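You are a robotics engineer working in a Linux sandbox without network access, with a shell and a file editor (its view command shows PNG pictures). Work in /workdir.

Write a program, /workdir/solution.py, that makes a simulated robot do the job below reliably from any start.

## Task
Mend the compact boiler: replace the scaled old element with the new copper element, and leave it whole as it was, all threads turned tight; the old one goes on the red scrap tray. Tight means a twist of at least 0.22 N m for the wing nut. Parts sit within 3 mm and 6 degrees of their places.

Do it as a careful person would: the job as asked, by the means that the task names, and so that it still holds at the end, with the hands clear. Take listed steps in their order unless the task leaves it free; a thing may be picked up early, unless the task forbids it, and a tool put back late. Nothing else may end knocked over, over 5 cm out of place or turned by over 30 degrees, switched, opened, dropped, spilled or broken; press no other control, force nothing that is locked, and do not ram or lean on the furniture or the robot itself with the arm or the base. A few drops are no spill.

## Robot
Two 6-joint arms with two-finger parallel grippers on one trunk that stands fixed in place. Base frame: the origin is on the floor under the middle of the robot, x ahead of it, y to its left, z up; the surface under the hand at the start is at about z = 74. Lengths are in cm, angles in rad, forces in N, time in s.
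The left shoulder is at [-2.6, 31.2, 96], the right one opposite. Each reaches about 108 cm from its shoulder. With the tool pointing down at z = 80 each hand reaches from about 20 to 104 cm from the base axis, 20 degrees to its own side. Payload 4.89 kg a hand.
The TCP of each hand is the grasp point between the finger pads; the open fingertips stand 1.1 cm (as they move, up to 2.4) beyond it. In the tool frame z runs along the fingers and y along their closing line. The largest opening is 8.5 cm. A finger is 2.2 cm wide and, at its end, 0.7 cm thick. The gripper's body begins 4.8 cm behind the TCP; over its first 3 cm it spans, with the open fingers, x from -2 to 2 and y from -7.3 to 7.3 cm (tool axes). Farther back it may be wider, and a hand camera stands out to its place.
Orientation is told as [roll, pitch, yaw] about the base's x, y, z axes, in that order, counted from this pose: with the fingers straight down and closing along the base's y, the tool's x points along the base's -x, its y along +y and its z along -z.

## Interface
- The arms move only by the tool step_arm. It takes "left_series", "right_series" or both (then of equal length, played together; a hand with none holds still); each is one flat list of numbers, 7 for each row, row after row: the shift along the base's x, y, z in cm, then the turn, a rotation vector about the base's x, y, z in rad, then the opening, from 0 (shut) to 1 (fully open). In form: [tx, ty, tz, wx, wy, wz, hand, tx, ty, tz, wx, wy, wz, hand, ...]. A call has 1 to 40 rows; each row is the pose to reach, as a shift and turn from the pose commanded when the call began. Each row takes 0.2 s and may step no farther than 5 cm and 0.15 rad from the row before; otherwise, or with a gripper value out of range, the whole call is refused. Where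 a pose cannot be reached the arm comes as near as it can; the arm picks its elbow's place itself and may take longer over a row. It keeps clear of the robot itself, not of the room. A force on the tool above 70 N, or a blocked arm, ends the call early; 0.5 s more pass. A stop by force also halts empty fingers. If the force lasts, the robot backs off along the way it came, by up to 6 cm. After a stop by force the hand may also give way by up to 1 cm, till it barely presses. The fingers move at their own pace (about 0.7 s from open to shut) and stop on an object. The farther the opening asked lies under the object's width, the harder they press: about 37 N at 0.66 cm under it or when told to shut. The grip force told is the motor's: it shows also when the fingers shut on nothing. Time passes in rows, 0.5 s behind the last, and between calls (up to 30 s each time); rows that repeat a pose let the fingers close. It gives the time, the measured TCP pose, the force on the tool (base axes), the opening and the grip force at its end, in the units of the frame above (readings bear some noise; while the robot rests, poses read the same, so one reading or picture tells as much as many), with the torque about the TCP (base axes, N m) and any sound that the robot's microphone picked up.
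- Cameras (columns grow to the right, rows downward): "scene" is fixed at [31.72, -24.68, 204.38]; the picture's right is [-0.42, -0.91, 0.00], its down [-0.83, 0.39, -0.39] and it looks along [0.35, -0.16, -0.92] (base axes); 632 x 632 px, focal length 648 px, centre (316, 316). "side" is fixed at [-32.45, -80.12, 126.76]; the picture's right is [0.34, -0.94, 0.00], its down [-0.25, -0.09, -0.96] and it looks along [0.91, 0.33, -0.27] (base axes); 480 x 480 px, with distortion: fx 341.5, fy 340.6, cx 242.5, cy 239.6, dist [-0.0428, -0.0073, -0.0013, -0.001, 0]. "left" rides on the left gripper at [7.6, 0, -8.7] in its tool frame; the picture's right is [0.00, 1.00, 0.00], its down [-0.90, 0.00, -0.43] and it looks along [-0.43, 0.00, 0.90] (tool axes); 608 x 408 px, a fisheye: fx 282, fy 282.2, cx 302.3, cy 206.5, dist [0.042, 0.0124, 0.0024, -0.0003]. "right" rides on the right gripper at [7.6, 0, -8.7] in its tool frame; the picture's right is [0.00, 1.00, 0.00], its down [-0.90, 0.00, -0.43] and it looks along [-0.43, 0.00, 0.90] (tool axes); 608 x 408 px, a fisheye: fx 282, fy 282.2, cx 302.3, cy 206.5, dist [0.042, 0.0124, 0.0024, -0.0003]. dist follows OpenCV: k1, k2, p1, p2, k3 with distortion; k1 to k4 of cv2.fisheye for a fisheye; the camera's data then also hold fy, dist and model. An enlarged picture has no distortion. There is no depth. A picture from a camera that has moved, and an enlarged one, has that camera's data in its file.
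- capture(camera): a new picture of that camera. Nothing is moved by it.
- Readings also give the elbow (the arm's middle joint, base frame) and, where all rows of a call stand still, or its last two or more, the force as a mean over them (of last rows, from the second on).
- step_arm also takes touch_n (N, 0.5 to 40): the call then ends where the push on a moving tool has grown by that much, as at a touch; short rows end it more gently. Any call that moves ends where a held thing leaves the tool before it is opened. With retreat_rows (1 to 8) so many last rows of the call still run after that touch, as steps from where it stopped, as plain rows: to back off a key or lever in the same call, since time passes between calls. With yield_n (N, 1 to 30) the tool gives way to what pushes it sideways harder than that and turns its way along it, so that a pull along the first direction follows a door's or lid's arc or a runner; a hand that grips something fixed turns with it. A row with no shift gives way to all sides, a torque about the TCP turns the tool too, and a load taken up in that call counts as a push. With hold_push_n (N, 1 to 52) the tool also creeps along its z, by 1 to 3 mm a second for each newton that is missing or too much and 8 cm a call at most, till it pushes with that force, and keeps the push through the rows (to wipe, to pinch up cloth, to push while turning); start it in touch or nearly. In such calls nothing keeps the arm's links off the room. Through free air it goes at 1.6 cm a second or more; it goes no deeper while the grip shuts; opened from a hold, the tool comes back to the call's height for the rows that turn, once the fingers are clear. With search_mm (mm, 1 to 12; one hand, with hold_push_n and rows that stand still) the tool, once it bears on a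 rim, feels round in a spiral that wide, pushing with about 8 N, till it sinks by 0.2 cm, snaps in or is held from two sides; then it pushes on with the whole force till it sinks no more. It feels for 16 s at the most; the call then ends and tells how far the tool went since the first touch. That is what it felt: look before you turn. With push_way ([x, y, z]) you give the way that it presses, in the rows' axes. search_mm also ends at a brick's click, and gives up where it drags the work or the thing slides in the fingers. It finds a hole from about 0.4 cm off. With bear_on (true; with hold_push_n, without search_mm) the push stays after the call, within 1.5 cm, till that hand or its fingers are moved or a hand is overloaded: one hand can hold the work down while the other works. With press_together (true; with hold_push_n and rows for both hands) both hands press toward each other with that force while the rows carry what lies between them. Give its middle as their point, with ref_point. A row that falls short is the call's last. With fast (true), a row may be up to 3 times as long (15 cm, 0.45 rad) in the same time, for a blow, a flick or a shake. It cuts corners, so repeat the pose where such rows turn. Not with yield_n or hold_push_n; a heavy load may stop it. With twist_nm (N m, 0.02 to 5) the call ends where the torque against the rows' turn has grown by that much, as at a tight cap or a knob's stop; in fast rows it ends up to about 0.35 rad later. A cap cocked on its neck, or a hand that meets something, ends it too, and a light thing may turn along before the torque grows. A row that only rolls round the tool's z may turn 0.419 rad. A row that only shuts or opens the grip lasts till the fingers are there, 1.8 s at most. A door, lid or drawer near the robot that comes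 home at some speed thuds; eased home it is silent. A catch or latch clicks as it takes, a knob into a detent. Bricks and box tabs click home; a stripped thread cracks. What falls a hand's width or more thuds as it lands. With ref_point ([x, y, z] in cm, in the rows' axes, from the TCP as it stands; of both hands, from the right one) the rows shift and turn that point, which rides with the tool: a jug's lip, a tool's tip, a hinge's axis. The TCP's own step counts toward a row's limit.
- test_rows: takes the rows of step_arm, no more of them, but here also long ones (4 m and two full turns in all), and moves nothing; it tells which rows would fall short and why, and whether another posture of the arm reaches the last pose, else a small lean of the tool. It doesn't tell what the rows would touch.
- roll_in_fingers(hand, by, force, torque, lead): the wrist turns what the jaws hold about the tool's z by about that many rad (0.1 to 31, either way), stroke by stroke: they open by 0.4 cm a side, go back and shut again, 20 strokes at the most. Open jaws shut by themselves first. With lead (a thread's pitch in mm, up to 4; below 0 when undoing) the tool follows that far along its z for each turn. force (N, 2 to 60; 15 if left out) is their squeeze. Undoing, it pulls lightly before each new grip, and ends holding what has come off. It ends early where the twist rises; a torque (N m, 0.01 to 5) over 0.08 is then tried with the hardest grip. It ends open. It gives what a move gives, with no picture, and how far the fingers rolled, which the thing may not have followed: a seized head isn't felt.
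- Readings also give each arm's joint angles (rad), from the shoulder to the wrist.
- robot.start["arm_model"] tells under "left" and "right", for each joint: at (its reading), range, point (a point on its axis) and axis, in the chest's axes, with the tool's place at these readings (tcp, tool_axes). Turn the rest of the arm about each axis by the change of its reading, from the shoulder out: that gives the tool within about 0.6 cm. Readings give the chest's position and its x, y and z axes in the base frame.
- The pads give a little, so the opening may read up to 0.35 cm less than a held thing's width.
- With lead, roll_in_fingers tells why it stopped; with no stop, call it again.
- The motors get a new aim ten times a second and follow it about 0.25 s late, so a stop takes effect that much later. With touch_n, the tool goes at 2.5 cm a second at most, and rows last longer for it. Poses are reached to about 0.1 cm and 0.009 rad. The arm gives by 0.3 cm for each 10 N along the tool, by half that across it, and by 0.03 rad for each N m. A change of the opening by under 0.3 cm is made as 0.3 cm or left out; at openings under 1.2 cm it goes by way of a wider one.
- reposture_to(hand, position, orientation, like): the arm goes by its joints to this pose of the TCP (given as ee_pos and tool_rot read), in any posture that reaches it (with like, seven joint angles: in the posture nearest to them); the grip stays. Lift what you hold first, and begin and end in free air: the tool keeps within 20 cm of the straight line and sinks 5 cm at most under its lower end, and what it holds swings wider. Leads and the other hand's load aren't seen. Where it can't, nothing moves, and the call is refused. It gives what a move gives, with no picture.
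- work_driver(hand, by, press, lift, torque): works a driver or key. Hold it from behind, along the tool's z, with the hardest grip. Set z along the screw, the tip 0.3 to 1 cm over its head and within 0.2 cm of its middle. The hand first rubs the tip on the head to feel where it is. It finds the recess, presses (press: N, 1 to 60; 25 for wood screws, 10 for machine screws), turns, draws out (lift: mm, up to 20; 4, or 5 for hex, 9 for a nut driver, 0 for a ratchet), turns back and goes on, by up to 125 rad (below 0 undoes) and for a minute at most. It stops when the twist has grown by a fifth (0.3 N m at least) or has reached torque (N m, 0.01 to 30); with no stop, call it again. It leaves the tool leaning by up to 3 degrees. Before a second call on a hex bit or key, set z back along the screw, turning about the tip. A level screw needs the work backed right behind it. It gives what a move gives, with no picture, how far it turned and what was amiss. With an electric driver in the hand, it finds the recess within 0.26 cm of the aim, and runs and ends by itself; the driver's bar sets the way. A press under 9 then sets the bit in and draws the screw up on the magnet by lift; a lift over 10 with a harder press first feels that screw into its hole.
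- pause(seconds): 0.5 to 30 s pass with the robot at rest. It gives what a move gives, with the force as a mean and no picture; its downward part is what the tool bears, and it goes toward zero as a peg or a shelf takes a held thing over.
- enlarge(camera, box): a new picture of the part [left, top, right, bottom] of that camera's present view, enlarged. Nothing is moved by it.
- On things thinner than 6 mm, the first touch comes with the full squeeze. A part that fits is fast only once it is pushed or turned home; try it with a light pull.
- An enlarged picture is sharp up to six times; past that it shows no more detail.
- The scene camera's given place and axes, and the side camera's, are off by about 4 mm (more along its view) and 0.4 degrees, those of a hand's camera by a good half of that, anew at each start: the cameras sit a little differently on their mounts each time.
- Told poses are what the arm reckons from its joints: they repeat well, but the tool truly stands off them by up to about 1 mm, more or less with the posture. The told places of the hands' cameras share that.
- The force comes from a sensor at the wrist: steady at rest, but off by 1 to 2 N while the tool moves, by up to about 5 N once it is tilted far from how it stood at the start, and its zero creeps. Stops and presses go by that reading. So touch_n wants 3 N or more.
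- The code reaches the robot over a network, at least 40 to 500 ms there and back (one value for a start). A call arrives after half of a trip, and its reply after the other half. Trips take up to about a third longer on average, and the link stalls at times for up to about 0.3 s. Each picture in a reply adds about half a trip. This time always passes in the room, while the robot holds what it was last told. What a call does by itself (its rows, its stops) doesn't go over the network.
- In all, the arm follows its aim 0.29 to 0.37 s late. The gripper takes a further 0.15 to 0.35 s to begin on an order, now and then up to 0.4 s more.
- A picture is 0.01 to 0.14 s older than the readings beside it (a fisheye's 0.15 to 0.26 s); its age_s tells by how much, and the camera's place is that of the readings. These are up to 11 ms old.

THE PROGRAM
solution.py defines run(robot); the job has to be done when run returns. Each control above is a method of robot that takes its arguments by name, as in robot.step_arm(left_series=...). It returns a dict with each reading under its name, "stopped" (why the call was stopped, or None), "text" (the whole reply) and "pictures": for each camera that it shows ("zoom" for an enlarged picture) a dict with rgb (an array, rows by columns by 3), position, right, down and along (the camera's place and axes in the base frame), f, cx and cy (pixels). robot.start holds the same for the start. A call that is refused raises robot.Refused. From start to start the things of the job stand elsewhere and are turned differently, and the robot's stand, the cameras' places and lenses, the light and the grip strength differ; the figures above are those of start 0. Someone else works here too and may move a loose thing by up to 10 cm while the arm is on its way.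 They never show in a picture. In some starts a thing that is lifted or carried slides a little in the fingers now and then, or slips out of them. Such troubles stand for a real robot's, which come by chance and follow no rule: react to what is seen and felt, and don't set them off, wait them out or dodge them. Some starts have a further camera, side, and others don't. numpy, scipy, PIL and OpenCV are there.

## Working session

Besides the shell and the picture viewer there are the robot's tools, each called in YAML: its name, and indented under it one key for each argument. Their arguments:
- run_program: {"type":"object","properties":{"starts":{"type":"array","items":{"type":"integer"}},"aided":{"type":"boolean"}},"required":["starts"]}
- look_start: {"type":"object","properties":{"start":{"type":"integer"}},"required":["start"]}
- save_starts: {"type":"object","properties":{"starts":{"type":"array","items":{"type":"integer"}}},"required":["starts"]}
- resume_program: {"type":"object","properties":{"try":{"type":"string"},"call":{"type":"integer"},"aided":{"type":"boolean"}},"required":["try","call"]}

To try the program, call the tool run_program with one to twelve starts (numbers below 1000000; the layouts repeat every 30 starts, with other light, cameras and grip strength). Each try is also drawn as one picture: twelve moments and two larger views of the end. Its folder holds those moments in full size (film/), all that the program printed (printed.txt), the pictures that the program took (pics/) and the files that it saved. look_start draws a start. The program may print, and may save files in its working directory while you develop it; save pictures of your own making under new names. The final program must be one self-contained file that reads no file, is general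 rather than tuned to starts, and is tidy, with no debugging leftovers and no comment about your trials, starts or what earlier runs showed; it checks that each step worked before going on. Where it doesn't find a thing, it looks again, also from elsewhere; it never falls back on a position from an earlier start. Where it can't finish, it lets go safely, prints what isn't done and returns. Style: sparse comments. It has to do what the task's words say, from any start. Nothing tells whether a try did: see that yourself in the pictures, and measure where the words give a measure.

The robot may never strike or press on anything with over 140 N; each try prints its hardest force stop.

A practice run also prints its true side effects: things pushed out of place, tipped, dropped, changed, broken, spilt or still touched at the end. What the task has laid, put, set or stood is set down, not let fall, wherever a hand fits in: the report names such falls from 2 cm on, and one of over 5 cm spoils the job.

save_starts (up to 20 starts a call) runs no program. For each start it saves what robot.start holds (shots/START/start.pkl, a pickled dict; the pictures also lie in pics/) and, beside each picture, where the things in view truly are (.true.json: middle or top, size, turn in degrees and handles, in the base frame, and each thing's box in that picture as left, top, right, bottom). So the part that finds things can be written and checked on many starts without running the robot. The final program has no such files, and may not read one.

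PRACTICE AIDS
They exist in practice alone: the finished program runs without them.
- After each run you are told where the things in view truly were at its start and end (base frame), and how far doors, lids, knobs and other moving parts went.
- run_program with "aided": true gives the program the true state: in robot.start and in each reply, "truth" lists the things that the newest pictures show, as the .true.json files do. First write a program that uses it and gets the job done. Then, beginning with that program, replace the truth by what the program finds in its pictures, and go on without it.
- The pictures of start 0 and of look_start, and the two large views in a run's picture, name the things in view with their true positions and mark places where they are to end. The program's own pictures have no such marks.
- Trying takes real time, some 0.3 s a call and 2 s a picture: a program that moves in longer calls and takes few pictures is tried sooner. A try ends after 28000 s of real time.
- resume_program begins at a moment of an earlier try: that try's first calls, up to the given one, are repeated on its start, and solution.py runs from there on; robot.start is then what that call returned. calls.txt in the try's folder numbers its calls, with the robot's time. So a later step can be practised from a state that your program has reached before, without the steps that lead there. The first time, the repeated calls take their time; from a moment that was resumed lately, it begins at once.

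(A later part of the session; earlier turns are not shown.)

run_program:
  starts: [120,121,122,123,124,126,127,128,130,131,133,134]
  aided: true

```text
start 120: the program ran to its end; ended at 1177 s after 425 calls; force stops 0; side effects: none; picture: runs/025_start120/film.png
truly, at the start (base frame, cm): new copper element middle [73.3, -59.2, 81.2], turned -171.0 degrees; service cover middle [80.9, -31.1, 93.6], turned -125.0 degrees; red scrap tray top [95.9, -9.3, 75.6], turned -125.0 degrees
truly, at the end (base frame, cm): new copper element middle [80.9, -31.2, 87.1], turned -125.0 degrees; service cover middle [81.0, -31.1, 93.6], turned -125.0 degrees; scaled old element middle [92.9, -9.3, 81.6], turned -125.0 degrees; red scrap tray top [96.0, -9.3, 75.6], turned -125.0 degrees
[196 549.2] Trying again: the left wing nut slipped out of the fingers.
[358 1001.9] Trying again: the thermostat slipped out of the fingers.
[425 1176.7] The boiler is mended.

start 121: the program ran to its end; ended at 1203 s after 422 calls; force stops 0; side effects: none; picture: runs/025_start121/film.png
truly, at the start (base frame, cm): new copper element middle [96.5, -5.8, 81.2], turned 107.0 degrees; service cover middle [87.7, 20.6, 93.6], turned -87.0 degrees; red scrap tray top [86.3, 47.1, 75.6], turned -87.0 degrees
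truly, at the end (base frame, cm): new copper element middle [87.9, 20.1, 87.1], turned 93.0 degrees; service cover middle [87.9, 20.2, 93.6], turned -88.0 degrees; scaled old element middle [86.3, 46.8, 81.6], turned -87.0 degrees; red scrap tray top [86.3, 47.1, 75.6], turned -87.0 degrees
[111 411.6] Trying again: the right wing nut slipped out of the fingers.
[133 502.1] Trying again: the right wing nut does not come off.
[286 838.9] Trying again: the right wing nut slipped out of the fingers.
[422 1203.3] The boiler is mended.

start 122: the program ran to its end; ended at 1862 s after 471 calls; force stops 0; side effects: sh stat on the floor; picture: runs/025_start122/film.png
truly, at the start (base frame, cm): new copper element middle [88.9, -29.5, 79.2], turned -2.0 degrees; service cover middle [82.7, -0.9, 93.6], turned -103.0 degrees; red scrap tray top [88.9, 24.8, 75.6], turned -103.0 degrees
truly, at the end (base frame, cm): oval gasket middle [82.8, -0.9, 90.0], turned -104.0 degrees; new copper element middle [82.8, -0.8, 87.1], turned 76.0 degrees; clamp frame middle [82.8, -0.8, 91.5], turned -104.0 degrees; wing nut middle [84.6, 6.7, 92.2], turned -29.0 degrees; wing nut middle [80.9, -8.4, 92.2], turned -28.0 degrees; stem thermostat middle [39.9, 30.2, 2.0], turned 153.0 degrees; service cover middle [73.0, 26.1, 79.4], turned -103.0 degrees; scaled old element middle [88.9, 24.8, 81.6], turned -103.0 degrees; red scrap tray top [88.9, 24.9, 75.6], turned -103.0 degrees; blue t-shirt middle [80.6, -56.7, 78.4], its own corners (two of the hem, then the upper outer ends) [[71.3, -55.3, 74.3], [82.1, -55.1, 74.2], [69.8, -67.4, 75.2], [75.4, -49.3, 74.1]], the middle of its top edge [90.6, -62.4, 74.4], 12% lying open; folded blue t-shirt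 middle [63.6, -89.1, 76.9], turned -102.0 degrees; folded blue t-shirt middle [64.2, -88.8, 74.9], turned -105.0 degrees
[219 749.0] Trying again: the clamp frame slipped out of the fingers.
[313 1055.2] Trying again: the right wing nut slipped out of the fingers.
[405 1375.7] Trying again: the thermostat slipped out of the fingers.
[471 1861.4] Trying again: the thermostat was not found.
dev limit

start 123: the program ran to its end; ended at 1442 s after 492 calls; force stops 0; side effects: none; picture: runs/025_start123/film.png
truly, at the start (base frame, cm): new copper element middle [85.5, -41.3, 81.2], turned 91.0 degrees; service cover middle [82.4, -11.9, 93.6], turned -102.0 degrees; red scrap tray top [88.1, 14.0, 75.6], turned -102.0 degrees
truly, at the end (base frame, cm): new copper element middle [82.6, -12.0, 87.1], turned 77.0 degrees; service cover middle [82.5, -11.9, 93.6], turned -103.0 degrees; scaled old element middle [85.3, 12.7, 81.6], turned -102.0 degrees; red scrap tray top [88.2, 14.0, 75.6], turned -102.0 degrees
[50 154.4] Trying again: the thermostat slipped out of the fingers.
[355 1030.6] Trying again: the thermostat is not where it was.
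[366 1051.4] Trying again: the thermostat slipped out of the fingers.
[387 1133.1] Trying again: the thermostat has shifted against its place.
[403 1201.8] Trying again: the thermostat has not stayed where it was put.
[428 1305.8] Trying again: the hand was stopped on its way.
[430 1312.7] Trying again: the hand was stopped on its way.
[492 1441.9] The boiler is mended.

start 124: the program ran to its end; ended at 1602 s after 434 calls; force stops 0; side effects: sh stat on the floor; picture: runs/025_start124/film.png
truly, at the start (base frame, cm): new copper element middle [74.5, -16.6, 81.2], turned 101.0 degrees; service cover middle [80.8, 11.0, 93.6], turned -93.0 degrees; red scrap tray top [81.9, 37.4, 75.6], turned -93.0 degrees; scrap tray middle [81.9, 37.4, 76.7], turned -93.0 degrees; compact boiler middle [81.7, 10.9, 83.9], turned -93.0 degrees
truly, at the end (base frame, cm): oval gasket middle [80.9, 11.2, 90.0], turned -93.0 degrees; new copper element middle [80.9, 11.0, 87.1], turned 88.0 degrees; clamp frame middle [80.8, 11.0, 91.5], turned -93.0 degrees; wing nut middle [81.2, 18.8, 92.2], turned -18.0 degrees; wing nut middle [80.5, 3.2, 92.2], turned -18.0 degrees; stem thermostat middle [39.5, -15.6, 2.0], turned -42.0 degrees; service cover middle [65.8, 35.7, 79.4], turned -93.0 degrees; scaled old element middle [82.1, 37.3, 81.6], turned -62.0 degrees; red scrap tray top [82.0, 37.4, 75.6], turned -93.0 degrees; blue t-shirt middle [89.4, -44.2, 78.4], its own corners (two of the hem, then the upper outer ends) [[80.0, -44.6, 74.3], [90.5, -42.4, 74.2], [80.8, -56.7, 75.2], [82.8, -37.9, 74.1]], the middle of its top edge [100.2, -47.9, 74.4], 12% lying open; folded blue t-shirt middle [78.8, -79.3, 76.9], turned -91.0 degrees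; folded blue t-shirt middle [79.4, -78.9, 74.9], turned -94.0 degrees
[143 485.9] Trying again: the old element slipped out of the fingers.
[353 1061.6] Trying again: the thermostat slipped out of the fingers.
[434 1601.5] Trying again: the thermostat was not found.
dev limit

start 126: the program ran to its end; ended at 1634 s after 396 calls; force stops 0; side effects: none; picture: runs/025_start126/film.png
truly, at the start (base frame, cm): new copper element middle [92.2, -3.1, 81.4], turned -61.0 degrees; service cover middle [81.6, 23.2, 93.6], turned -81.0 degrees; red scrap tray top [77.5, 49.4, 75.6], turned -81.0 degrees
truly, at the end (base frame, cm): oval gasket middle [81.7, 23.2, 90.0], turned -81.0 degrees; new copper element middle [108.8, 8.8, 79.2], turned -64.0 degrees; clamp frame middle [74.4, 13.3, 90.9], turned -80.0 degrees; wing nut middle [72.2, 27.0, 91.2], turned 9.0 degrees; wing nut middle [72.8, 23.7, 91.2], turned 9.0 degrees; stem thermostat middle [76.6, -11.0, 80.6], turned -81.0 degrees; service cover middle [62.1, 44.5, 79.4], turned -81.0 degrees; scaled old element middle [77.5, 49.2, 81.6], turned -81.0 degrees; red scrap tray top [77.6, 49.4, 75.6], turned -81.0 degrees; compact boiler middle [82.6, 23.3, 83.9], turned -81.0 degrees; repair board middle [80.5, 23.0, 79.7], turned -81.0 degrees; scrap tray middle [77.6, 49.4, 76.7], turned -81.0 degrees
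[158 472.4] Trying again: the new element slipped out of the fingers.
[188 626.4] Trying again: the fingers missed the new element.
[218 774.7] Trying again: the new element is not where it was.
[275 1100.5] Trying again: the new element is not where it was.
[308 1252.9] Trying again: the fingers missed the new element.
[332 1336.8] Trying again: the fingers missed the new element.
[376 1553.4] Trying again: the fingers missed the new element.
[396 1634.1] Trying again: the new element is not where it was.
dev limit

start 127: the program ran to its end; ended at 1798 s after 575 calls; force stops 0; side effects: none; picture: runs/025_start127/film.png
truly, at the start (base frame, cm): new copper element middle [99.4, -6.6, 81.2], turned -134.0 degrees; service cover middle [86.6, 20.3, 93.6], turned -85.0 degrees; red scrap tray top [84.2, 46.7, 75.6], turned -85.0 degrees
truly, at the end (base frame, cm): new copper element middle [86.5, 20.3, 87.1], turned -86.0 degrees; service cover middle [86.5, 20.3, 93.6], turned -85.0 degrees; scaled old element middle [84.2, 46.6, 81.6], turned -84.0 degrees; red scrap tray top [84.2, 46.7, 75.6], turned -85.0 degrees
[127 433.9] Trying again: the clamp frame slipped out of the fingers.
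[214 662.3] Trying again: the clamp frame slipped out of the fingers.
[337 1085.4] Trying again: the right wing nut is not where it was.
[360 1172.0] Trying again: the boiler is not where it was.
[383 1264.3] Trying again: the right wing nut has not stayed where it was put.
[465 1480.1] Trying again: the thermostat slipped out of the fingers.
[486 1564.3] Trying again: the thermostat has shifted against its place.
[575 1797.5] The boiler is mended.

start 128: the program ran to its end; ended at 1389 s after 457 calls; force stops 0; side effects: none; picture: runs/025_start128/film.png
truly, at the start (base frame, cm): new copper element middle [90.1, -2.5, 81.3], turned 28.0 degrees; service cover middle [80.0, 25.2, 93.6], turned -88.0 degrees; red scrap tray top [78.9, 51.7, 75.6], turned -88.0 degrees
truly, at the end (base frame, cm): new copper element middle [80.0, 25.1, 87.1], turned -88.0 degrees; service cover middle [80.0, 25.1, 93.6], turned -88.0 degrees; scaled old element middle [78.8, 51.4, 81.6], turned -88.0 degrees
[81 305.7] Trying again: the left wing nut slipped out of the fingers.
[111 401.4] Trying again: the left wing nut has shifted against its place.
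[206 704.6] Trying again: the new element slipped out of the fingers.
[237 827.6] Trying again: the new element does not go into its place.
[246 841.5] Trying again: the new element has shifted against its place.
[457 1389.0] The boiler is mended.

start 130: the program ran to its end; ended at 1712 s after 478 calls; force stops 0; side effects: sh cover on the floor; picture: runs/025_start130/film.png
truly, at the start (base frame, cm): new copper element middle [69.7, -31.2, 81.2], turned 10.0 degrees; service cover middle [81.6, -6.5, 93.6], turned -105.0 degrees; red scrap tray top [88.4, 19.1, 75.6], turned -105.0 degrees
truly, at the end (base frame, cm): oval gasket middle [81.6, -6.5, 90.0], turned -105.0 degrees; new copper element middle [81.7, -6.5, 87.1], turned 75.0 degrees; clamp frame middle [81.7, -6.5, 91.5], turned -105.0 degrees; wing nut middle [83.6, 1.1, 92.2], turned -21.0 degrees; wing nut middle [79.6, -14.0, 92.2], turned -18.0 degrees; stem thermostat middle [81.6, -6.5, 90.2], turned -154.0 degrees; service cover middle [38.8, -15.1, 4.2], turned 58.0 degrees; scaled old element middle [88.4, 19.1, 81.6], turned -105.0 degrees; red scrap tray top [88.4, 19.1, 75.6], turned -105.0 degrees; blue t-shirt middle [78.0, -62.3, 78.4], its own corners (two of the hem, then the upper outer ends) [[68.8, -60.6, 74.3], [79.6, -60.7, 74.2], [66.9, -72.6, 75.2], [72.9, -54.7, 74.1]], the middle of its top edge [87.9, -68.2, 74.4], 12% lying open; folded blue t-shirt middle [60.2, -94.2, 76.9], turned -104.0 degrees; folded blue t-shirt middle [60.8, -93.9, 74.9], turned -106.0 degrees; compact boiler leaflet middle [110.4, -54.5, 87.3], turned -96.0 degrees
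[50 155.9] Trying again: the thermostat slipped out of the fingers.
[410 1209.6] Trying again: the cover slipped out of the fingers.
[478 1711.6] Trying again: the cover was not found.
dev limit

start 131: the program ran to its end; ended at 1669 s after 551 calls; force stops 0; side effects: none; picture: runs/025_start131/film.png
truly, at the start (base frame, cm): new copper element middle [90.5, -11.3, 81.2], turned -179.0 degrees; service cover middle [88.4, 15.8, 93.6], turned -99.0 degrees; red scrap tray top [92.6, 41.9, 75.6], turned -99.0 degrees
truly, at the end (base frame, cm): new copper element middle [88.4, 15.7, 87.1], turned -100.0 degrees; service cover middle [88.4, 15.8, 93.6], turned -99.0 degrees; scaled old element middle [92.5, 41.7, 81.6], turned -100.0 degrees; red scrap tray top [92.6, 41.9, 75.6], turned -99.0 degrees
[119 442.4] Trying again: the right wing nut slipped out of the fingers.
[139 523.9] Trying again: the fingers missed the right wing nut.
[213 795.2] Trying again: the fingers missed the right wing nut.
[257 958.2] Trying again: the right wing nut has not stayed where it was put.
[314 1066.5] Trying again: the new element slipped out of the fingers.
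[551 1669.1] The boiler is mended.

start 133: the program ran to its end; ended at 1818 s after 498 calls; force stops 0; side effects: sh cover on the floor; picture: runs/025_start133/film.png
truly, at the start (base frame, cm): new copper element middle [66.0, -40.3, 81.2], turned -90.0 degrees; service cover middle [87.7, -20.0, 93.6], turned -122.0 degrees; red scrap tray top [101.8, 2.4, 75.6], turned -122.0 degrees
truly, at the end (base frame, cm): oval gasket middle [87.7, -20.0, 90.0], turned -122.0 degrees; new copper element middle [87.7, -20.1, 87.1], turned -122.0 degrees; clamp frame middle [87.7, -20.0, 91.5], turned -122.0 degrees; wing nut middle [91.8, -13.4, 92.2], turned -175.0 degrees; wing nut middle [83.5, -26.6, 92.2], turned -49.0 degrees; stem thermostat middle [87.7, -20.0, 90.2], turned -123.0 degrees; service cover middle [68.1, 21.7, 4.2], turned -78.0 degrees; scaled old element middle [98.6, 2.3, 81.6], turned -123.0 degrees; red scrap tray top [101.8, 2.4, 75.6], turned -122.0 degrees; blue t-shirt middle [67.7, -72.1, 78.4], its own corners (two of the hem, then the upper outer ends) [[59.4, -67.8, 74.3], [69.6, -71.1, 74.2], [54.0, -78.7, 75.2], [65.1, -63.4, 74.1]], the middle of its top edge [75.4, -80.7, 74.4], 12% lying open; compact boiler leaflet middle [98.9, -79.3, 87.3], turned -112.0 degrees; folded blue t-shirt middle [41.2, -97.3, 76.9], turned -121.0 degrees; folded blue t-shirt middle [41.9, -97.3, 74.9], turned -124.0 degrees
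[196 581.9] Trying again: the clamp frame slipped out of the fingers.
[422 1280.4] Trying again: the cover slipped out of the fingers.
[498 1817.4] Trying again: the cover was not found.
dev limit

start 134: the program ran to its end; ended at 1247 s after 434 calls; force stops 0; side effects: none; picture: runs/025_start134/film.png
truly, at the start (base frame, cm): new copper element middle [75.8, -7.1, 81.2], turned -138.0 degrees; service cover middle [84.8, 20.1, 93.6], turned -96.0 degrees; red scrap tray top [87.6, 46.5, 75.6], turned -96.0 degrees
truly, at the end (base frame, cm): new copper element middle [84.9, 20.1, 87.1], turned -97.0 degrees; service cover middle [84.8, 20.1, 93.6], turned -96.0 degrees; scaled old element middle [87.6, 46.2, 81.6], turned -96.0 degrees; red scrap tray top [87.7, 46.5, 75.6], turned -96.0 degrees
[19 43.7] Trying again: the cover slipped out of the fingers.
[162 542.4] Trying again: the clamp frame slipped out of the fingers.
[434 1247.3] The boiler is mended.
```

```bash
cd /workdir && ls && wc -l src/* && cat dev/build.sh && ls runs | tail -30
```

```text
dev
pics
runs
shots
solution.py
src
start0
  111 src/a_geom.py
  142 src/b_shape.py
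   65 src/c_parts.py
  292 src/d_vision.py
  161 src/e_arm.py
  188 src/f_things.py
  388 src/g_work.py
  387 src/h_job.py
 1734 total
#!/bin/bash
# build.sh [final | extra.py]
cd /workdir
python - "$@" <<'P'
import sys,glob
s='\n\n\n'.join(open(f).read().strip('\n') for f in sorted(glob.glob('src/[a-z]_*.py')))+'\n'
if sys.argv[1:]!=['final']:
    s+=open('dev/hooks.py').read()
    for f in sys.argv[1:]: s+=open(f).read()
compile(s,'solution.py','exec'); open('solution.py','w').write(s); print(len(s.split('\n')),'lines')
P
021_start96
021_start97
021_start98
021_start99
022_start95
023_start95
024_start120
024_start121
024_start122
024_start123
024_start124
024_start126
024_start127
024_start128
024_start130
024_start131
024_start133
024_start134
025_start120
025_start121
025_start122
025_start123
025_start124
025_start126
025_start127
025_start128
025_start130
025_start131
025_start133
025_start134
```

```bash
cd /workdir && cat src/g_work.py
```

```text
# ---------------------------------------------------------------- seeing and moving at the bench

SIDES = (0, -1.2, 1.2)
STEREO = ((-1, 1), (0, 2), (0, -2), (1.2, 2.6), (-1.2, -2.6), (0, 0.9), (0, -0.9))


class Bench:
    def __init__(self, robot):
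        self.robot = robot
        self.arms = [Arm(robot, 'left'), Arm(robot, 'right')]
        self.arm, self.doubts = None, set()
        self.board, self.boiler = Thing('board', BOARD, 0.3, fixed=True), Thing('boiler', BOILER, 0.38, fixed=True)
        self.tube, self.tray = Thing('tube', SOCKET, 0.5, 0, fixed=True), Thing('scrap tray', TRAY, 0.33)
        self.cover = Part('cover', COVER, 0.26, cover_grips(), 'snap', sway=4.5, sides=[np.eye(3), rot(X * 1.625)])
        self.cover.seats = seats(self.boiler, 0, 89.4, BOTH, (7.6, 1.3), 0.6, 0.7)
        self.cover.spots = [*resting(self.board, [(-16, 24), (-16, 27)], BOARD_TOP, BOTH),
                            *resting(self.board, [(-14, -50)], TABLE_TOP, BOTH, cost=1.0)]
        self.thermostat = Part('thermostat', THERMOSTAT, 0.46, thermostat_grips(), 'snap', 0,
                               sides=[rot(Y * QUARTER), rot(Y * 1.36), rot(Y * 1.8)])
        self.thermostat.spots = seats(self.tube, 0, 0, ROUND, (9.6, 8.3), 0.6)
        self.nuts = [Part(f'{side} wing nut', NUT, 0.54, nut_grips(), 'thread',
                          sides=[np.eye(3), *(rot(Y * angle) @ rot(Z * roll) for angle in (0.5, QUARTER) for roll in (-0.33, 0.33))])
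                     for side in ('left', 'right')]
        for nut, y in zip(self.nuts, (STUD, -STUD)):
            nut.turns = np.arange(-4, 4) * math.pi / 8
            nut.seats = seats(self.boiler, y, NUT_SEAT, ROUND, (3.3, 1.8), 1.1)
            nut.spots = resting(self.boiler, [(-8.8, 5.3), (-8.8, 2.0)], BOILER_TOP, ACROSS)
        self.frame = Part('clamp frame', FRAME, 0.35, frame_grips(), sway=3.0, sides=[np.eye(3), rot(Y * 0.3)])
        self.frame.seats = seats(self.boiler, 0, 90.8, BOTH, (3.5, 2.1), 0.45, 0.7)
        self.frame.spots = resting(self.boiler, [(-8.8, -8.6)], BOILER_TOP, BOTH)
        self.old, self.new = (Part(f'{age} element', ELEMENT, 0.3, element_grips(),
                                   sides=[np.eye(3), rot(Y * 1.38), rot(Y * 1.8)])
                              for age in ('old', 'new'))
        for element in self.old, self.new:
            element.seats = seats(self.boiler, 0, BOILER_TOP, BOTH, (11.5, 2.2, 0.9), 0.7)
            element.spots = resting(self.board, [(-10.5, -23.5), (-13, -22.5), (-9, -22)], BOARD_TOP + 9.2, ROUND[::2])
        self.thermostat.seats = seats(self.old, 0, 3.05, ROUND, (9.6, 8.3), 1.0, 0.4)
        self.scrap = [place for R in self.old.sides for spin in BOTH[:1 + (tilt(R) > 0)]
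                      for place in resting(self.tray, [(0, 0), (-2.5, -1.5)], 0.4, ROUND[::2],
                                           self.old.standing(R @ rot(Z * spin)), 0.2 * tilt(R))]
        self.parts = [self.cover, self.thermostat, *self.nuts, self.frame, self.old, self.new]

    def beds(self, part, R):
        """Level places at which the part can be set down in this attitude."""
        grounds = [(self.board, [(-11, -23), (10, -26), (-14, 22)], BOARD_TOP),
                   (self.board, [(-12, -46), (-12, -55)], TABLE_TOP), (self.tray, [(0, 0)], 0.4)]
        if part in self.nuts:
            grounds = [(self.boiler, [(-9.3, 5), (-9.3, 2), (-9.3, -1)], BOILER_TOP)]
        if part is self.frame:
            grounds = [(self.boiler, [(-10.5, -8.3)], BOILER_TOP)]
        return [place for base, spots, height in grounds for spin in (BOTH if part.period else ROUND)
                for more in ((0, 0.5, 1.0) if part in self.nuts else (0,))
                for place in resting(base, spots, height + more, ROUND[::2], part.standing(R @ rot(Z * spin)), more)]

    def scenery(self, *skipped):
        """Shapes and poses of all that is known, but for the skipped things."""
        if self.arm and self.arm.part:
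            self.arm.part.T = self.arm.pose @ self.arm.held
        things = [thing for thing in (self.board, self.boiler, self.tray, *self.parts)
                  if thing.T is not None and thing not in skipped]
        return [(TRAY_WALLS if thing is self.tray else thing.shape, thing.T) for thing in things] + [(ROOM, self.board.T)]

    def known(self, thing):
        return self.scenery(thing, *(part for part in self.parts if not part.seen))

    def room(self, arm, T, opening):
        return clearance(arm.body(T, opening), self.scenery(arm.part))

    def use(self, arm):
        if arm is not self.arm:
            self.withdraw()
            self.arm = arm
        if BOILER not in arm.gauges and not (arm.gauges and self.cover.fixed):
            self.calibrate()

    def turn_to(self, point, margin):
        """Changes to the other arm if that one reaches the point better by the margin."""
        if not self.arm.part:
            self.use(max(self.arms, key=lambda arm: min(arm.posture(tool(point, 0)).slack, 1) + margin * (arm is self.arm)))

    def withdraw(self):
        if self.arm:
            self.travel(self.arm.home)

    def route(self, start, goal):
        """Poses from start to goal, whatever their height. A load keeps from the table's edge until it is low."""
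        arm, stations = self.arm, [start, goal]
        low, high = sorted(stations, key=lambda T: T[2, 3])
        outside = -apply(inv(self.board.T), low[:3, 3])[0]
        inside = shifted(low, self.board.T[:3, 0] * (outside - 2) + 6 * Z)
        if arm.part and outside > 13 and (high - low)[2, 3] > 10 and self.room(arm, arm.eased(inside), arm.width) > 1:
            stations.insert(1, inside)
        return [T for A, B in zip(stations, stations[1:]) for T in arm.sweep(A, B)]

    def travel(self, goal, opening=WIDE, leeway=0.0):
        """Up, across at the lowest height that is clear, and down to the goal. A load stays low wherever it can."""
        arm = self.arm
        arm.aim = start = arm.pose
        jaw, ends, route = 0 if arm.part else opening, (start[2, 3], goal[2, 3]), self.route(start, goal)

        def room(T, height):
            return self.room(arm, arm.eased(raised(T, height)), max(jaw, arm.width))

        for margin, top in itertools.product((1.2, 0.0), max(ends) + np.arange(30)):
            if all(room(T, top) > margin for T in route):
                break
        else:
            raise Trouble('there is no clear way for the hand')
        heights = [top] * len(route)
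        for index, T in enumerate(route if arm.part else ()):
            while heights[index] - 1.5 > min(ends) and room(T, heights[index] - 1.5) > 2:
                heights[index] -= 1.5
        across = [raised(T, max(heights[max(index - 1, 0):index + 2])) for index, T in enumerate(route)]
        stopped = arm.follow([arm.eased(T) for T in polyline([start, *across, across[-1], goal], 3.2)], 3.6, jaw)
        if stopped and gap(arm.pose, goal)[0] > leeway:
            raise Trouble('the hand was stopped on its way')

    def viewpoint(self, point, distance, turn):
        """A pose with the camera before the point and the hand turned by that much from straight ahead, if any."""
        arm = self.arm
        out, sight = point - arm.base, unit(Z - (0.35 + 0.045 * arm.part.shape.radius) * Y) if arm.part else Z
        for leaning, more in sorted(itertools.product(np.arange(0, 1.05, 0.1), (0, 4, 8, 14)), key=lambda c: c[0] + c[1] / 20):
            T = tool(point, heading(out) + turn, unit(np.cross(out, Z)) * leaning)
            T = shifted(T, point - apply(T @ arm.camera, sight * (distance + more)))
            if arm.reaches(T) and self.room(arm, T, arm.width if arm.part else WIDE) > 2.8:
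                return T
        return None

    def face(self, point, distance, turn):
        T = self.viewpoint(point, distance, turn)
        if T is not None:
            self.travel(T, leeway=8)
        return T is not None

    def calibrate(self):
        """Finds the boiler and the hand camera's true place from three sides."""
        arm, shut = self.arm, self.cover.fixed
        shape, others = (SHUT_BOILER, []) if shut else (BOILER, self.scenery(self.boiler))
        views = [arm.look(apply(self.boiler.T, box(-12, 11, -11.5, 11.5, 89, 93))) for turn in (-1.3, 0, 1.3)
                 if self.face(apply(self.boiler.T, (-1, 0, 92)), 30 if shut else 23, turn)]
        stances = [self.boiler.centred(rot(Z * (yaw_of(self.boiler.T) + yaw))) for yaw in swings(0, 0.6, 0.04)]
        starts = search(shape, stances, grid(self.boiler.middle(), 11, 0.3), 0.6, views, 6)
        T, _ = best(fit(shape, T, views, [1, 1, 0, 0, 0, 0.04], 1.0, others) for T in [self.boiler.T, *starts])
        T, seen = fit(shape, T, views, [0.5, 0.5, 0, 0, 0, 0.02], 0.6, others, calibrate=arm)
        if seen < 0.33:
            raise Trouble('the boiler is not seen')
        self.move_boiler(T)
        arm.gauges.add(shape)
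        if shut:
            self.cover.tint = np.median(np.vstack([view.hues(COVER, self.cover.T, []) for view in views]), axis=0)

    def move_boiler(self, T):
        for part in self.parts:
            if part.fixed:
                part.T = T @ inv(self.boiler.T) @ part.T
        self.boiler.T, self.boiler.seen = T, True
        if self.tube.T is None or differ(self.board.T, T, 0.8, 0.04):
            self.board.T, self.tube.T = T, T @ pose(TUBE)

    def check(self, thing, reach=0.6):
        """Looks from where the hand is, and takes over the thing's pose if it shows there."""
        points = apply(thing.T, box(-12, 7, -11.5, 11.5, 90, 91)) if thing is self.boiler else thing.points()
        view, middle = self.arm.look(points), thing.middle()
        others = self.scenery(thing, self.board if thing is self.tube else None)
        if view.exposure(thing.shape, thing.T, others) < 0.12:
            return thing.seen
        finds = []
        for size in reach, 2 * reach:
            finds += [fit(thing.shape, turned(thing.T, Z * turn, middle), [view], [size, size, 0, 0, 0, 0.15], size,
                          others, pose(middle)) for turn in thing.turns]
            T, seen = best(finds)
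            if seen > thing.least + 0.15:
                break
        thing.seen = seen * thing.likeness(T, [view], others) > thing.least * thing.leniency
        if thing.seen and thing is self.boiler:
            self.move_boiler(T)
        elif thing.seen:
            thing.adopt(T)
        return thing.seen

    def check_grip(self):
        """Measures how the part sits in the fingers."""
        arm, part = self.arm, self.arm.part
        others = self.scenery(part)
        view, pads = arm.look(part.points()), arm.pose @ flat(0, 0, 1.5)
        starts = [turned(shifted(part.T, -Z * slide), pads[:3, 1] * angle, pads[:3, 3])
                  for angle in swings(0, 0.9, 0.3) for slide in (0, 0.6)]
        for tried in starts[:2], starts:
            T, seen = best(fit(part.shape, start, [view], [0.4, 0.05, 0.4, 0.02, 0.12, 0.12], 0.6, others, pads)
                           for start in tried)
            if seen > part.least + 0.15:
                break
        else:
            T, seen = best([(T, seen), *(fit(part.shape, T @ flat(0, 0, 0, turn), [view], [0.3] * 3 + [0.1] * 3, 0.6, others)
                                         for turn in swings(0, 0.3, 0.15))])
        if seen > part.least:
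            part.adopt(T)
            arm.held = inv(arm.pose) @ part.T

    def ground(self, points, thing):
        """The points, each set on whatever lies uppermost at its place."""
        heights = [shape.top(apply(inv(T), points)) + T[2, 3] for shape, T in self.scenery(thing, *self.parts)[:-1]]
        return np.c_[points[:, :2], np.clip(np.max(heights, axis=0), TABLE_TOP, BOILER_TOP)]

    def matches(self, thing, starts, views):
        """The poses to which the pictures draw these starts, rated, the best first."""
        shape, others = thing.shape, self.known(thing)
        twins, step = [apply(T, shape.middle) for other, T in others if other is shape], shape.radius / 30

        def rated(T, *reaches):
            for reach in reaches:
                T, _ = fit(shape, T, views, [reach, reach, reach, *[0.2 * isinstance(thing, Part)] * 2, 0.2],
                           reach, others, pose(apply(T, shape.middle)))
            if any(np.linalg.norm(apply(T, shape.middle) - twin) < 0.6 * shape.radius for twin in twins):
                return T, 0.0
            contact = min(clearance([(shape, T)], others[:-1]), clearance([(shape, T)], others[-1:]) + 2,
                          apply(T, shape.hull)[:, 2].min() - TABLE_TOP)
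            sunk = thing in (self.old, self.new) and np.linalg.norm((T - self.boiler.T)[:2, 3]) < 8
            unlikely = 0 if sunk or place_under(T, thing.sockets()) else max(-0.4 - contact, contact - 1.2, 0)
            exposed = sorted(view.exposure(shape, T, others) for view in views)[-2:][0]
            seen = support(shape, T, views, others, True) * thing.likeness(T, views, others)
            return T, seen * min(exposed / 0.35, 1) / (1 + unlikely)

        finds = ranked(rated(T, 7 * step, 3 * step) for T in starts)
        for (T, _), flip in itertools.product(finds[:3], BOTH if isinstance(thing, Part) else (0,)):
            places = stacked(grid(apply(T, shape.middle), 9 * step, step), 6 * step, step)
            stance = thing.centred(T[:3, :3] @ rot(Y * flip))
            finds += [rated(T, 2 * step) for T in search(shape, [stance], places, step, views, 2)]
        return ranked(finds)

    def examine(self, thing, guess, views):
        """The best finds in any attitude near the guess."""
        shape, step = thing.shape, thing.shape.radius / 11
        places = stacked(grid(apply(guess, shape.middle), 5 * step, step), 5 * step, step)
        starts = search(shape, [thing.centred(R) for R in thing.attitudes], places, step, views, 12, 12, self.known(thing))
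        return self.matches(thing, [guess, *starts], views)

    def measure(self, thing, guess):
        """Looks closely from two sides, and takes over the thing's pose if it shows there."""
        shape, middle = thing.shape, apply(guess, thing.shape.middle)
        self.turn_to(middle + 12 * Z, 8)
        pairs = [[self.viewpoint(middle, 15 + 1.3 * shape.radius, turn) for turn in pair] for pair in STEREO]
        pairs = [pair for pair in pairs if all(T is not None for T in pair)]
        others = self.scenery(thing)

        def merit(pair):
            exposure = min(0.8, *(self.arm.preview(T).exposure(shape, guess, others) for T in pair))
            return round(4 * exposure) - 2 * any(T[2, 2] > -0.7 for T in pair)

        views = []
        for T in max(pairs, key=merit, default=()):
            self.travel(T, leeway=8)
            views.append(self.arm.look(middle + (shape.radius + 1.5) * np.vstack([np.eye(3), -np.eye(3)])))
        if not views:
            return False
        T, seen = self.examine(thing, guess, views)[0]
        if seen > 0.9 * thing.least:
            T = turned(T, -lean(T[:3, 2]) * (tilt(T) < 0.04), T[:3, 3])
            points = apply(T, shape.hull)
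            height = (points - self.ground(points, thing))[:, 2].min()
            thing.adopt(shifted(T, -Z * height * (abs(height) < 0.25)))
            thing.seen = True
        return thing.seen

    def sift(self, thing, middle, views, guesses):
        """The best finds on the ground round about the middle."""
        shape, step = thing.shape, thing.shape.radius / 11
        coarse, fine = (self.ground(grid(middle, 11 + shape.radius, size), thing) for size in (step, max(step / 2, 0.2)))
        coarse = stacked(coarse, 6 * step, 2 * step)
        starts = [T for attitudes, places, count in ((thing.usual, stacked(fine, step, step), 12),
                                                     (thing.attitudes, coarse[coarse[:, 2] >= TABLE_TOP], 16))
                  for T in search(shape, [thing.standing(R) for R in attitudes], places, step, views, count, count / 4, self.known(thing))]
        return self.matches(thing, [*guesses, *starts], views)

    def scan(self, thing, middle, guesses):
        """Searches round about the middle from three sides, and looks closer at the best finds."""
        radius = thing.shape.radius
        area = stacked(self.ground(grid(middle, 11 + radius, 1.0), thing), radius, radius)
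        centre = self.ground(grid(middle, 12, 1.0), thing).mean(axis=0)
        self.turn_to(centre + 12 * Z, 8)
        views = [self.arm.look(area, 350) for turn in (-1.7, 0, 1.7) if self.face(centre + 3 * Z, 31, turn)]
        finds = [T for T, seen in views and self.sift(thing, middle, views, guesses) if seen > 0.7 * thing.least]
        elsewhere = [T for T in finds if np.linalg.norm(apply(T - finds[0], thing.shape.middle)) > radius]
        return any(self.measure(thing, T) for T in finds[:1] + elsewhere[:1])

    def spot(self, thing, turn):
        """Looks whether a thing is still where it was."""
        self.turn_to(thing.middle() + 12 * Z, 8)
        return self.face(thing.middle(), 17 + thing.shape.radius, turn) and self.check(thing, 1.0)

    def comb(self, thing):
        """Looks round where a loose thing was, and then all over the bench."""
        middle = thing.middle()
        guesses = [thing.T, *(min(map(site, places), key=lambda T: sum(gap(T, thing.T)))
                              for places in (thing.seats, thing.spots) if places)]
        tiles = apply(self.board.T, [(x, y, 0) for x in (-12, 10) for y in (-54, -32, -10, 12, 34)])
        tiles = sorted(tiles, key=lambda tile: np.linalg.norm((tile - middle)[:2]))
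        for area in middle, *tiles:
            if self.scan(thing, area, guesses):
                thing.fixed = thing.seated()
                break

    def locate(self, thing):
        thing.seen, before = False, thing.T
        if thing in (self.boiler, self.tube):
            self.calibrate()
        if not (thing.seen or thing.fixed and any(self.spot(thing, turn) for turn in SIDES) or thing is self.tube):
            self.comb(thing)
        if not differ(before, thing.T, 0.5, 0.1):
            thing.leniency = max(0.6, 0.85 * thing.leniency)
        if not thing.seen:
            raise DeadEnd(f'the {thing.name} was not found')

    def way_out(self, arm, T, opening, obstacles):
        """The room round the open hand at a grip, and a shift after which it can rise freely."""
        def room(shift):
            return clearance(arm.body(shifted(T, shift), opening, False), obstacles, 0.8)

        here, back = room(0), -T[:3, 2]
        for out in (4 * back, 5 * unit(back + Z), 4 * Z, 7.5 * back) if here > -0.1 else ():
            path = [*(out * share for share in (0.25, 0.5, 0.75, 1)), *(out + Z * rise for rise in (2, 4, 7, 11))]
            if all(room(shift) > min(here, 0.5) - 0.1 for shift in path):
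                return here, out
        return -1, 4 * back

    def plan(self, part, places, onward=(), rough=False, supposed=None):
        """The arm, grip and place that suit best for bringing the part to one of the places, if any do.

        With lists of onward places, it has to be possible to bring it on to one of those."""
        held = self.arm.part is part and supposed is None
        ways = [self.arm.grip._replace(pose=inv(self.arm.held))] if held else part.rough_grips() if rough else part.grips
        ways = [grip for grip in ways if places and not (grip.cost >= MAKESHIFT and places[0].stops[1:])]
        if not ways:
            return None
        poses = np.array([grip.pose for grip in ways])
        goals, others = np.array([site(place) for place in places]), self.scenery(part)
        start = part.T if supposed is None else supposed
        prices = np.array([place.cost + 0.11 * gap(start, goal)[1] for place, goal in zip(places, goals)])
        loose = [(other.shape, other.T) for other in self.parts if other is not part and not other.fixed]

        def strain(arm, hands, lift):
            low, high = arm.posture(hands), arm.posture(flat(0, 0, lift) @ hands)
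            leaning = np.arccos(np.clip(-hands[:, 2, 2], -1, 1))
            cost = leaning + 0.5 * leaning ** 2 + 0.1 * np.abs(low.spin) + 0.4 * np.maximum(1 - high.slack, 0)
            able = low.free & (high.slack > -part.sway) & (leaning < 1.62)
            return np.where(able & (np.min([joint[:, 2] for joint in low.joints], axis=0) > TABLE_TOP + 5), cost, np.inf)

        @functools.cache
        def fits(index):
            sunk = places[index].stops[1:]
            path = [(part.shape, shifted(goals[index], Z * height)) for height in ((0, 3, 6) if sunk else (0.8, 4))]
            return clearance(path, loose if sunk else others) > 0.4

        def room_at(arm, grip, T):
            hand, own = T @ grip.pose, [(part.shape, T)]
            widths = (grip.width, grip.width / 2, 0) if rough else (grip.width,)
            if clearance([(fingers(round(width, 1)), hand) for width in widths], others, 0.1) < -0.1:
                return -1
            if held and clearance([(fingers(round(grip.opening, 1)), hand)], own) < 0:
                own = []
            return self.way_out(arm, hand, grip.opening, own + others)[0]

        @functools.cache
        def leads_on(index):
            return not onward or any(self.plan(part, more, supposed=goals[index]) for more in onward)

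        options = []
        for arm in [self.arm] if held else self.arms:
            costs = np.zeros(1) if held else strain(arm, start @ poses, part.lift(start)) + 0.3 * (arm is not self.arm)
            for way in np.flatnonzero(costs < np.inf):
                grip = ways[way]
                missed = sum(np.all(np.less(gap(grip.pose, miss), (1.0, 0.4))) for miss in part.misses)
                totals = strain(arm, goals @ grip.pose, places[0].stops[0]) + prices
                options.append((totals + costs[way] + grip.cost + 0.5 * missed, arm, grip))
        found, least = None, np.inf
        for totals, arm, grip in sorted(options, key=lambda option: option[0].min()):
            if totals.min() >= least:
                break
            tight = 0.8 if held else room_at(arm, grip, start)
            order = itertools.takewhile(lambda index: totals[index] + 0.4 * (0.8 - tight) < least, np.argsort(totals))
            for index in itertools.islice(filter(fits, order), (200 if held else 25) * (tight > 0.03)):
                room = room_at(arm, grip, goals[index])
                cost = totals[index] + 0.4 * (0.8 - min(tight, room))
                if room > (-0.1 if held else 0.05) and cost < least and leads_on(index):
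                    found, least = Way(arm, grip, places[index]), cost - 0.05
                    if onward or supposed is not None:
                        return found
        return found
```

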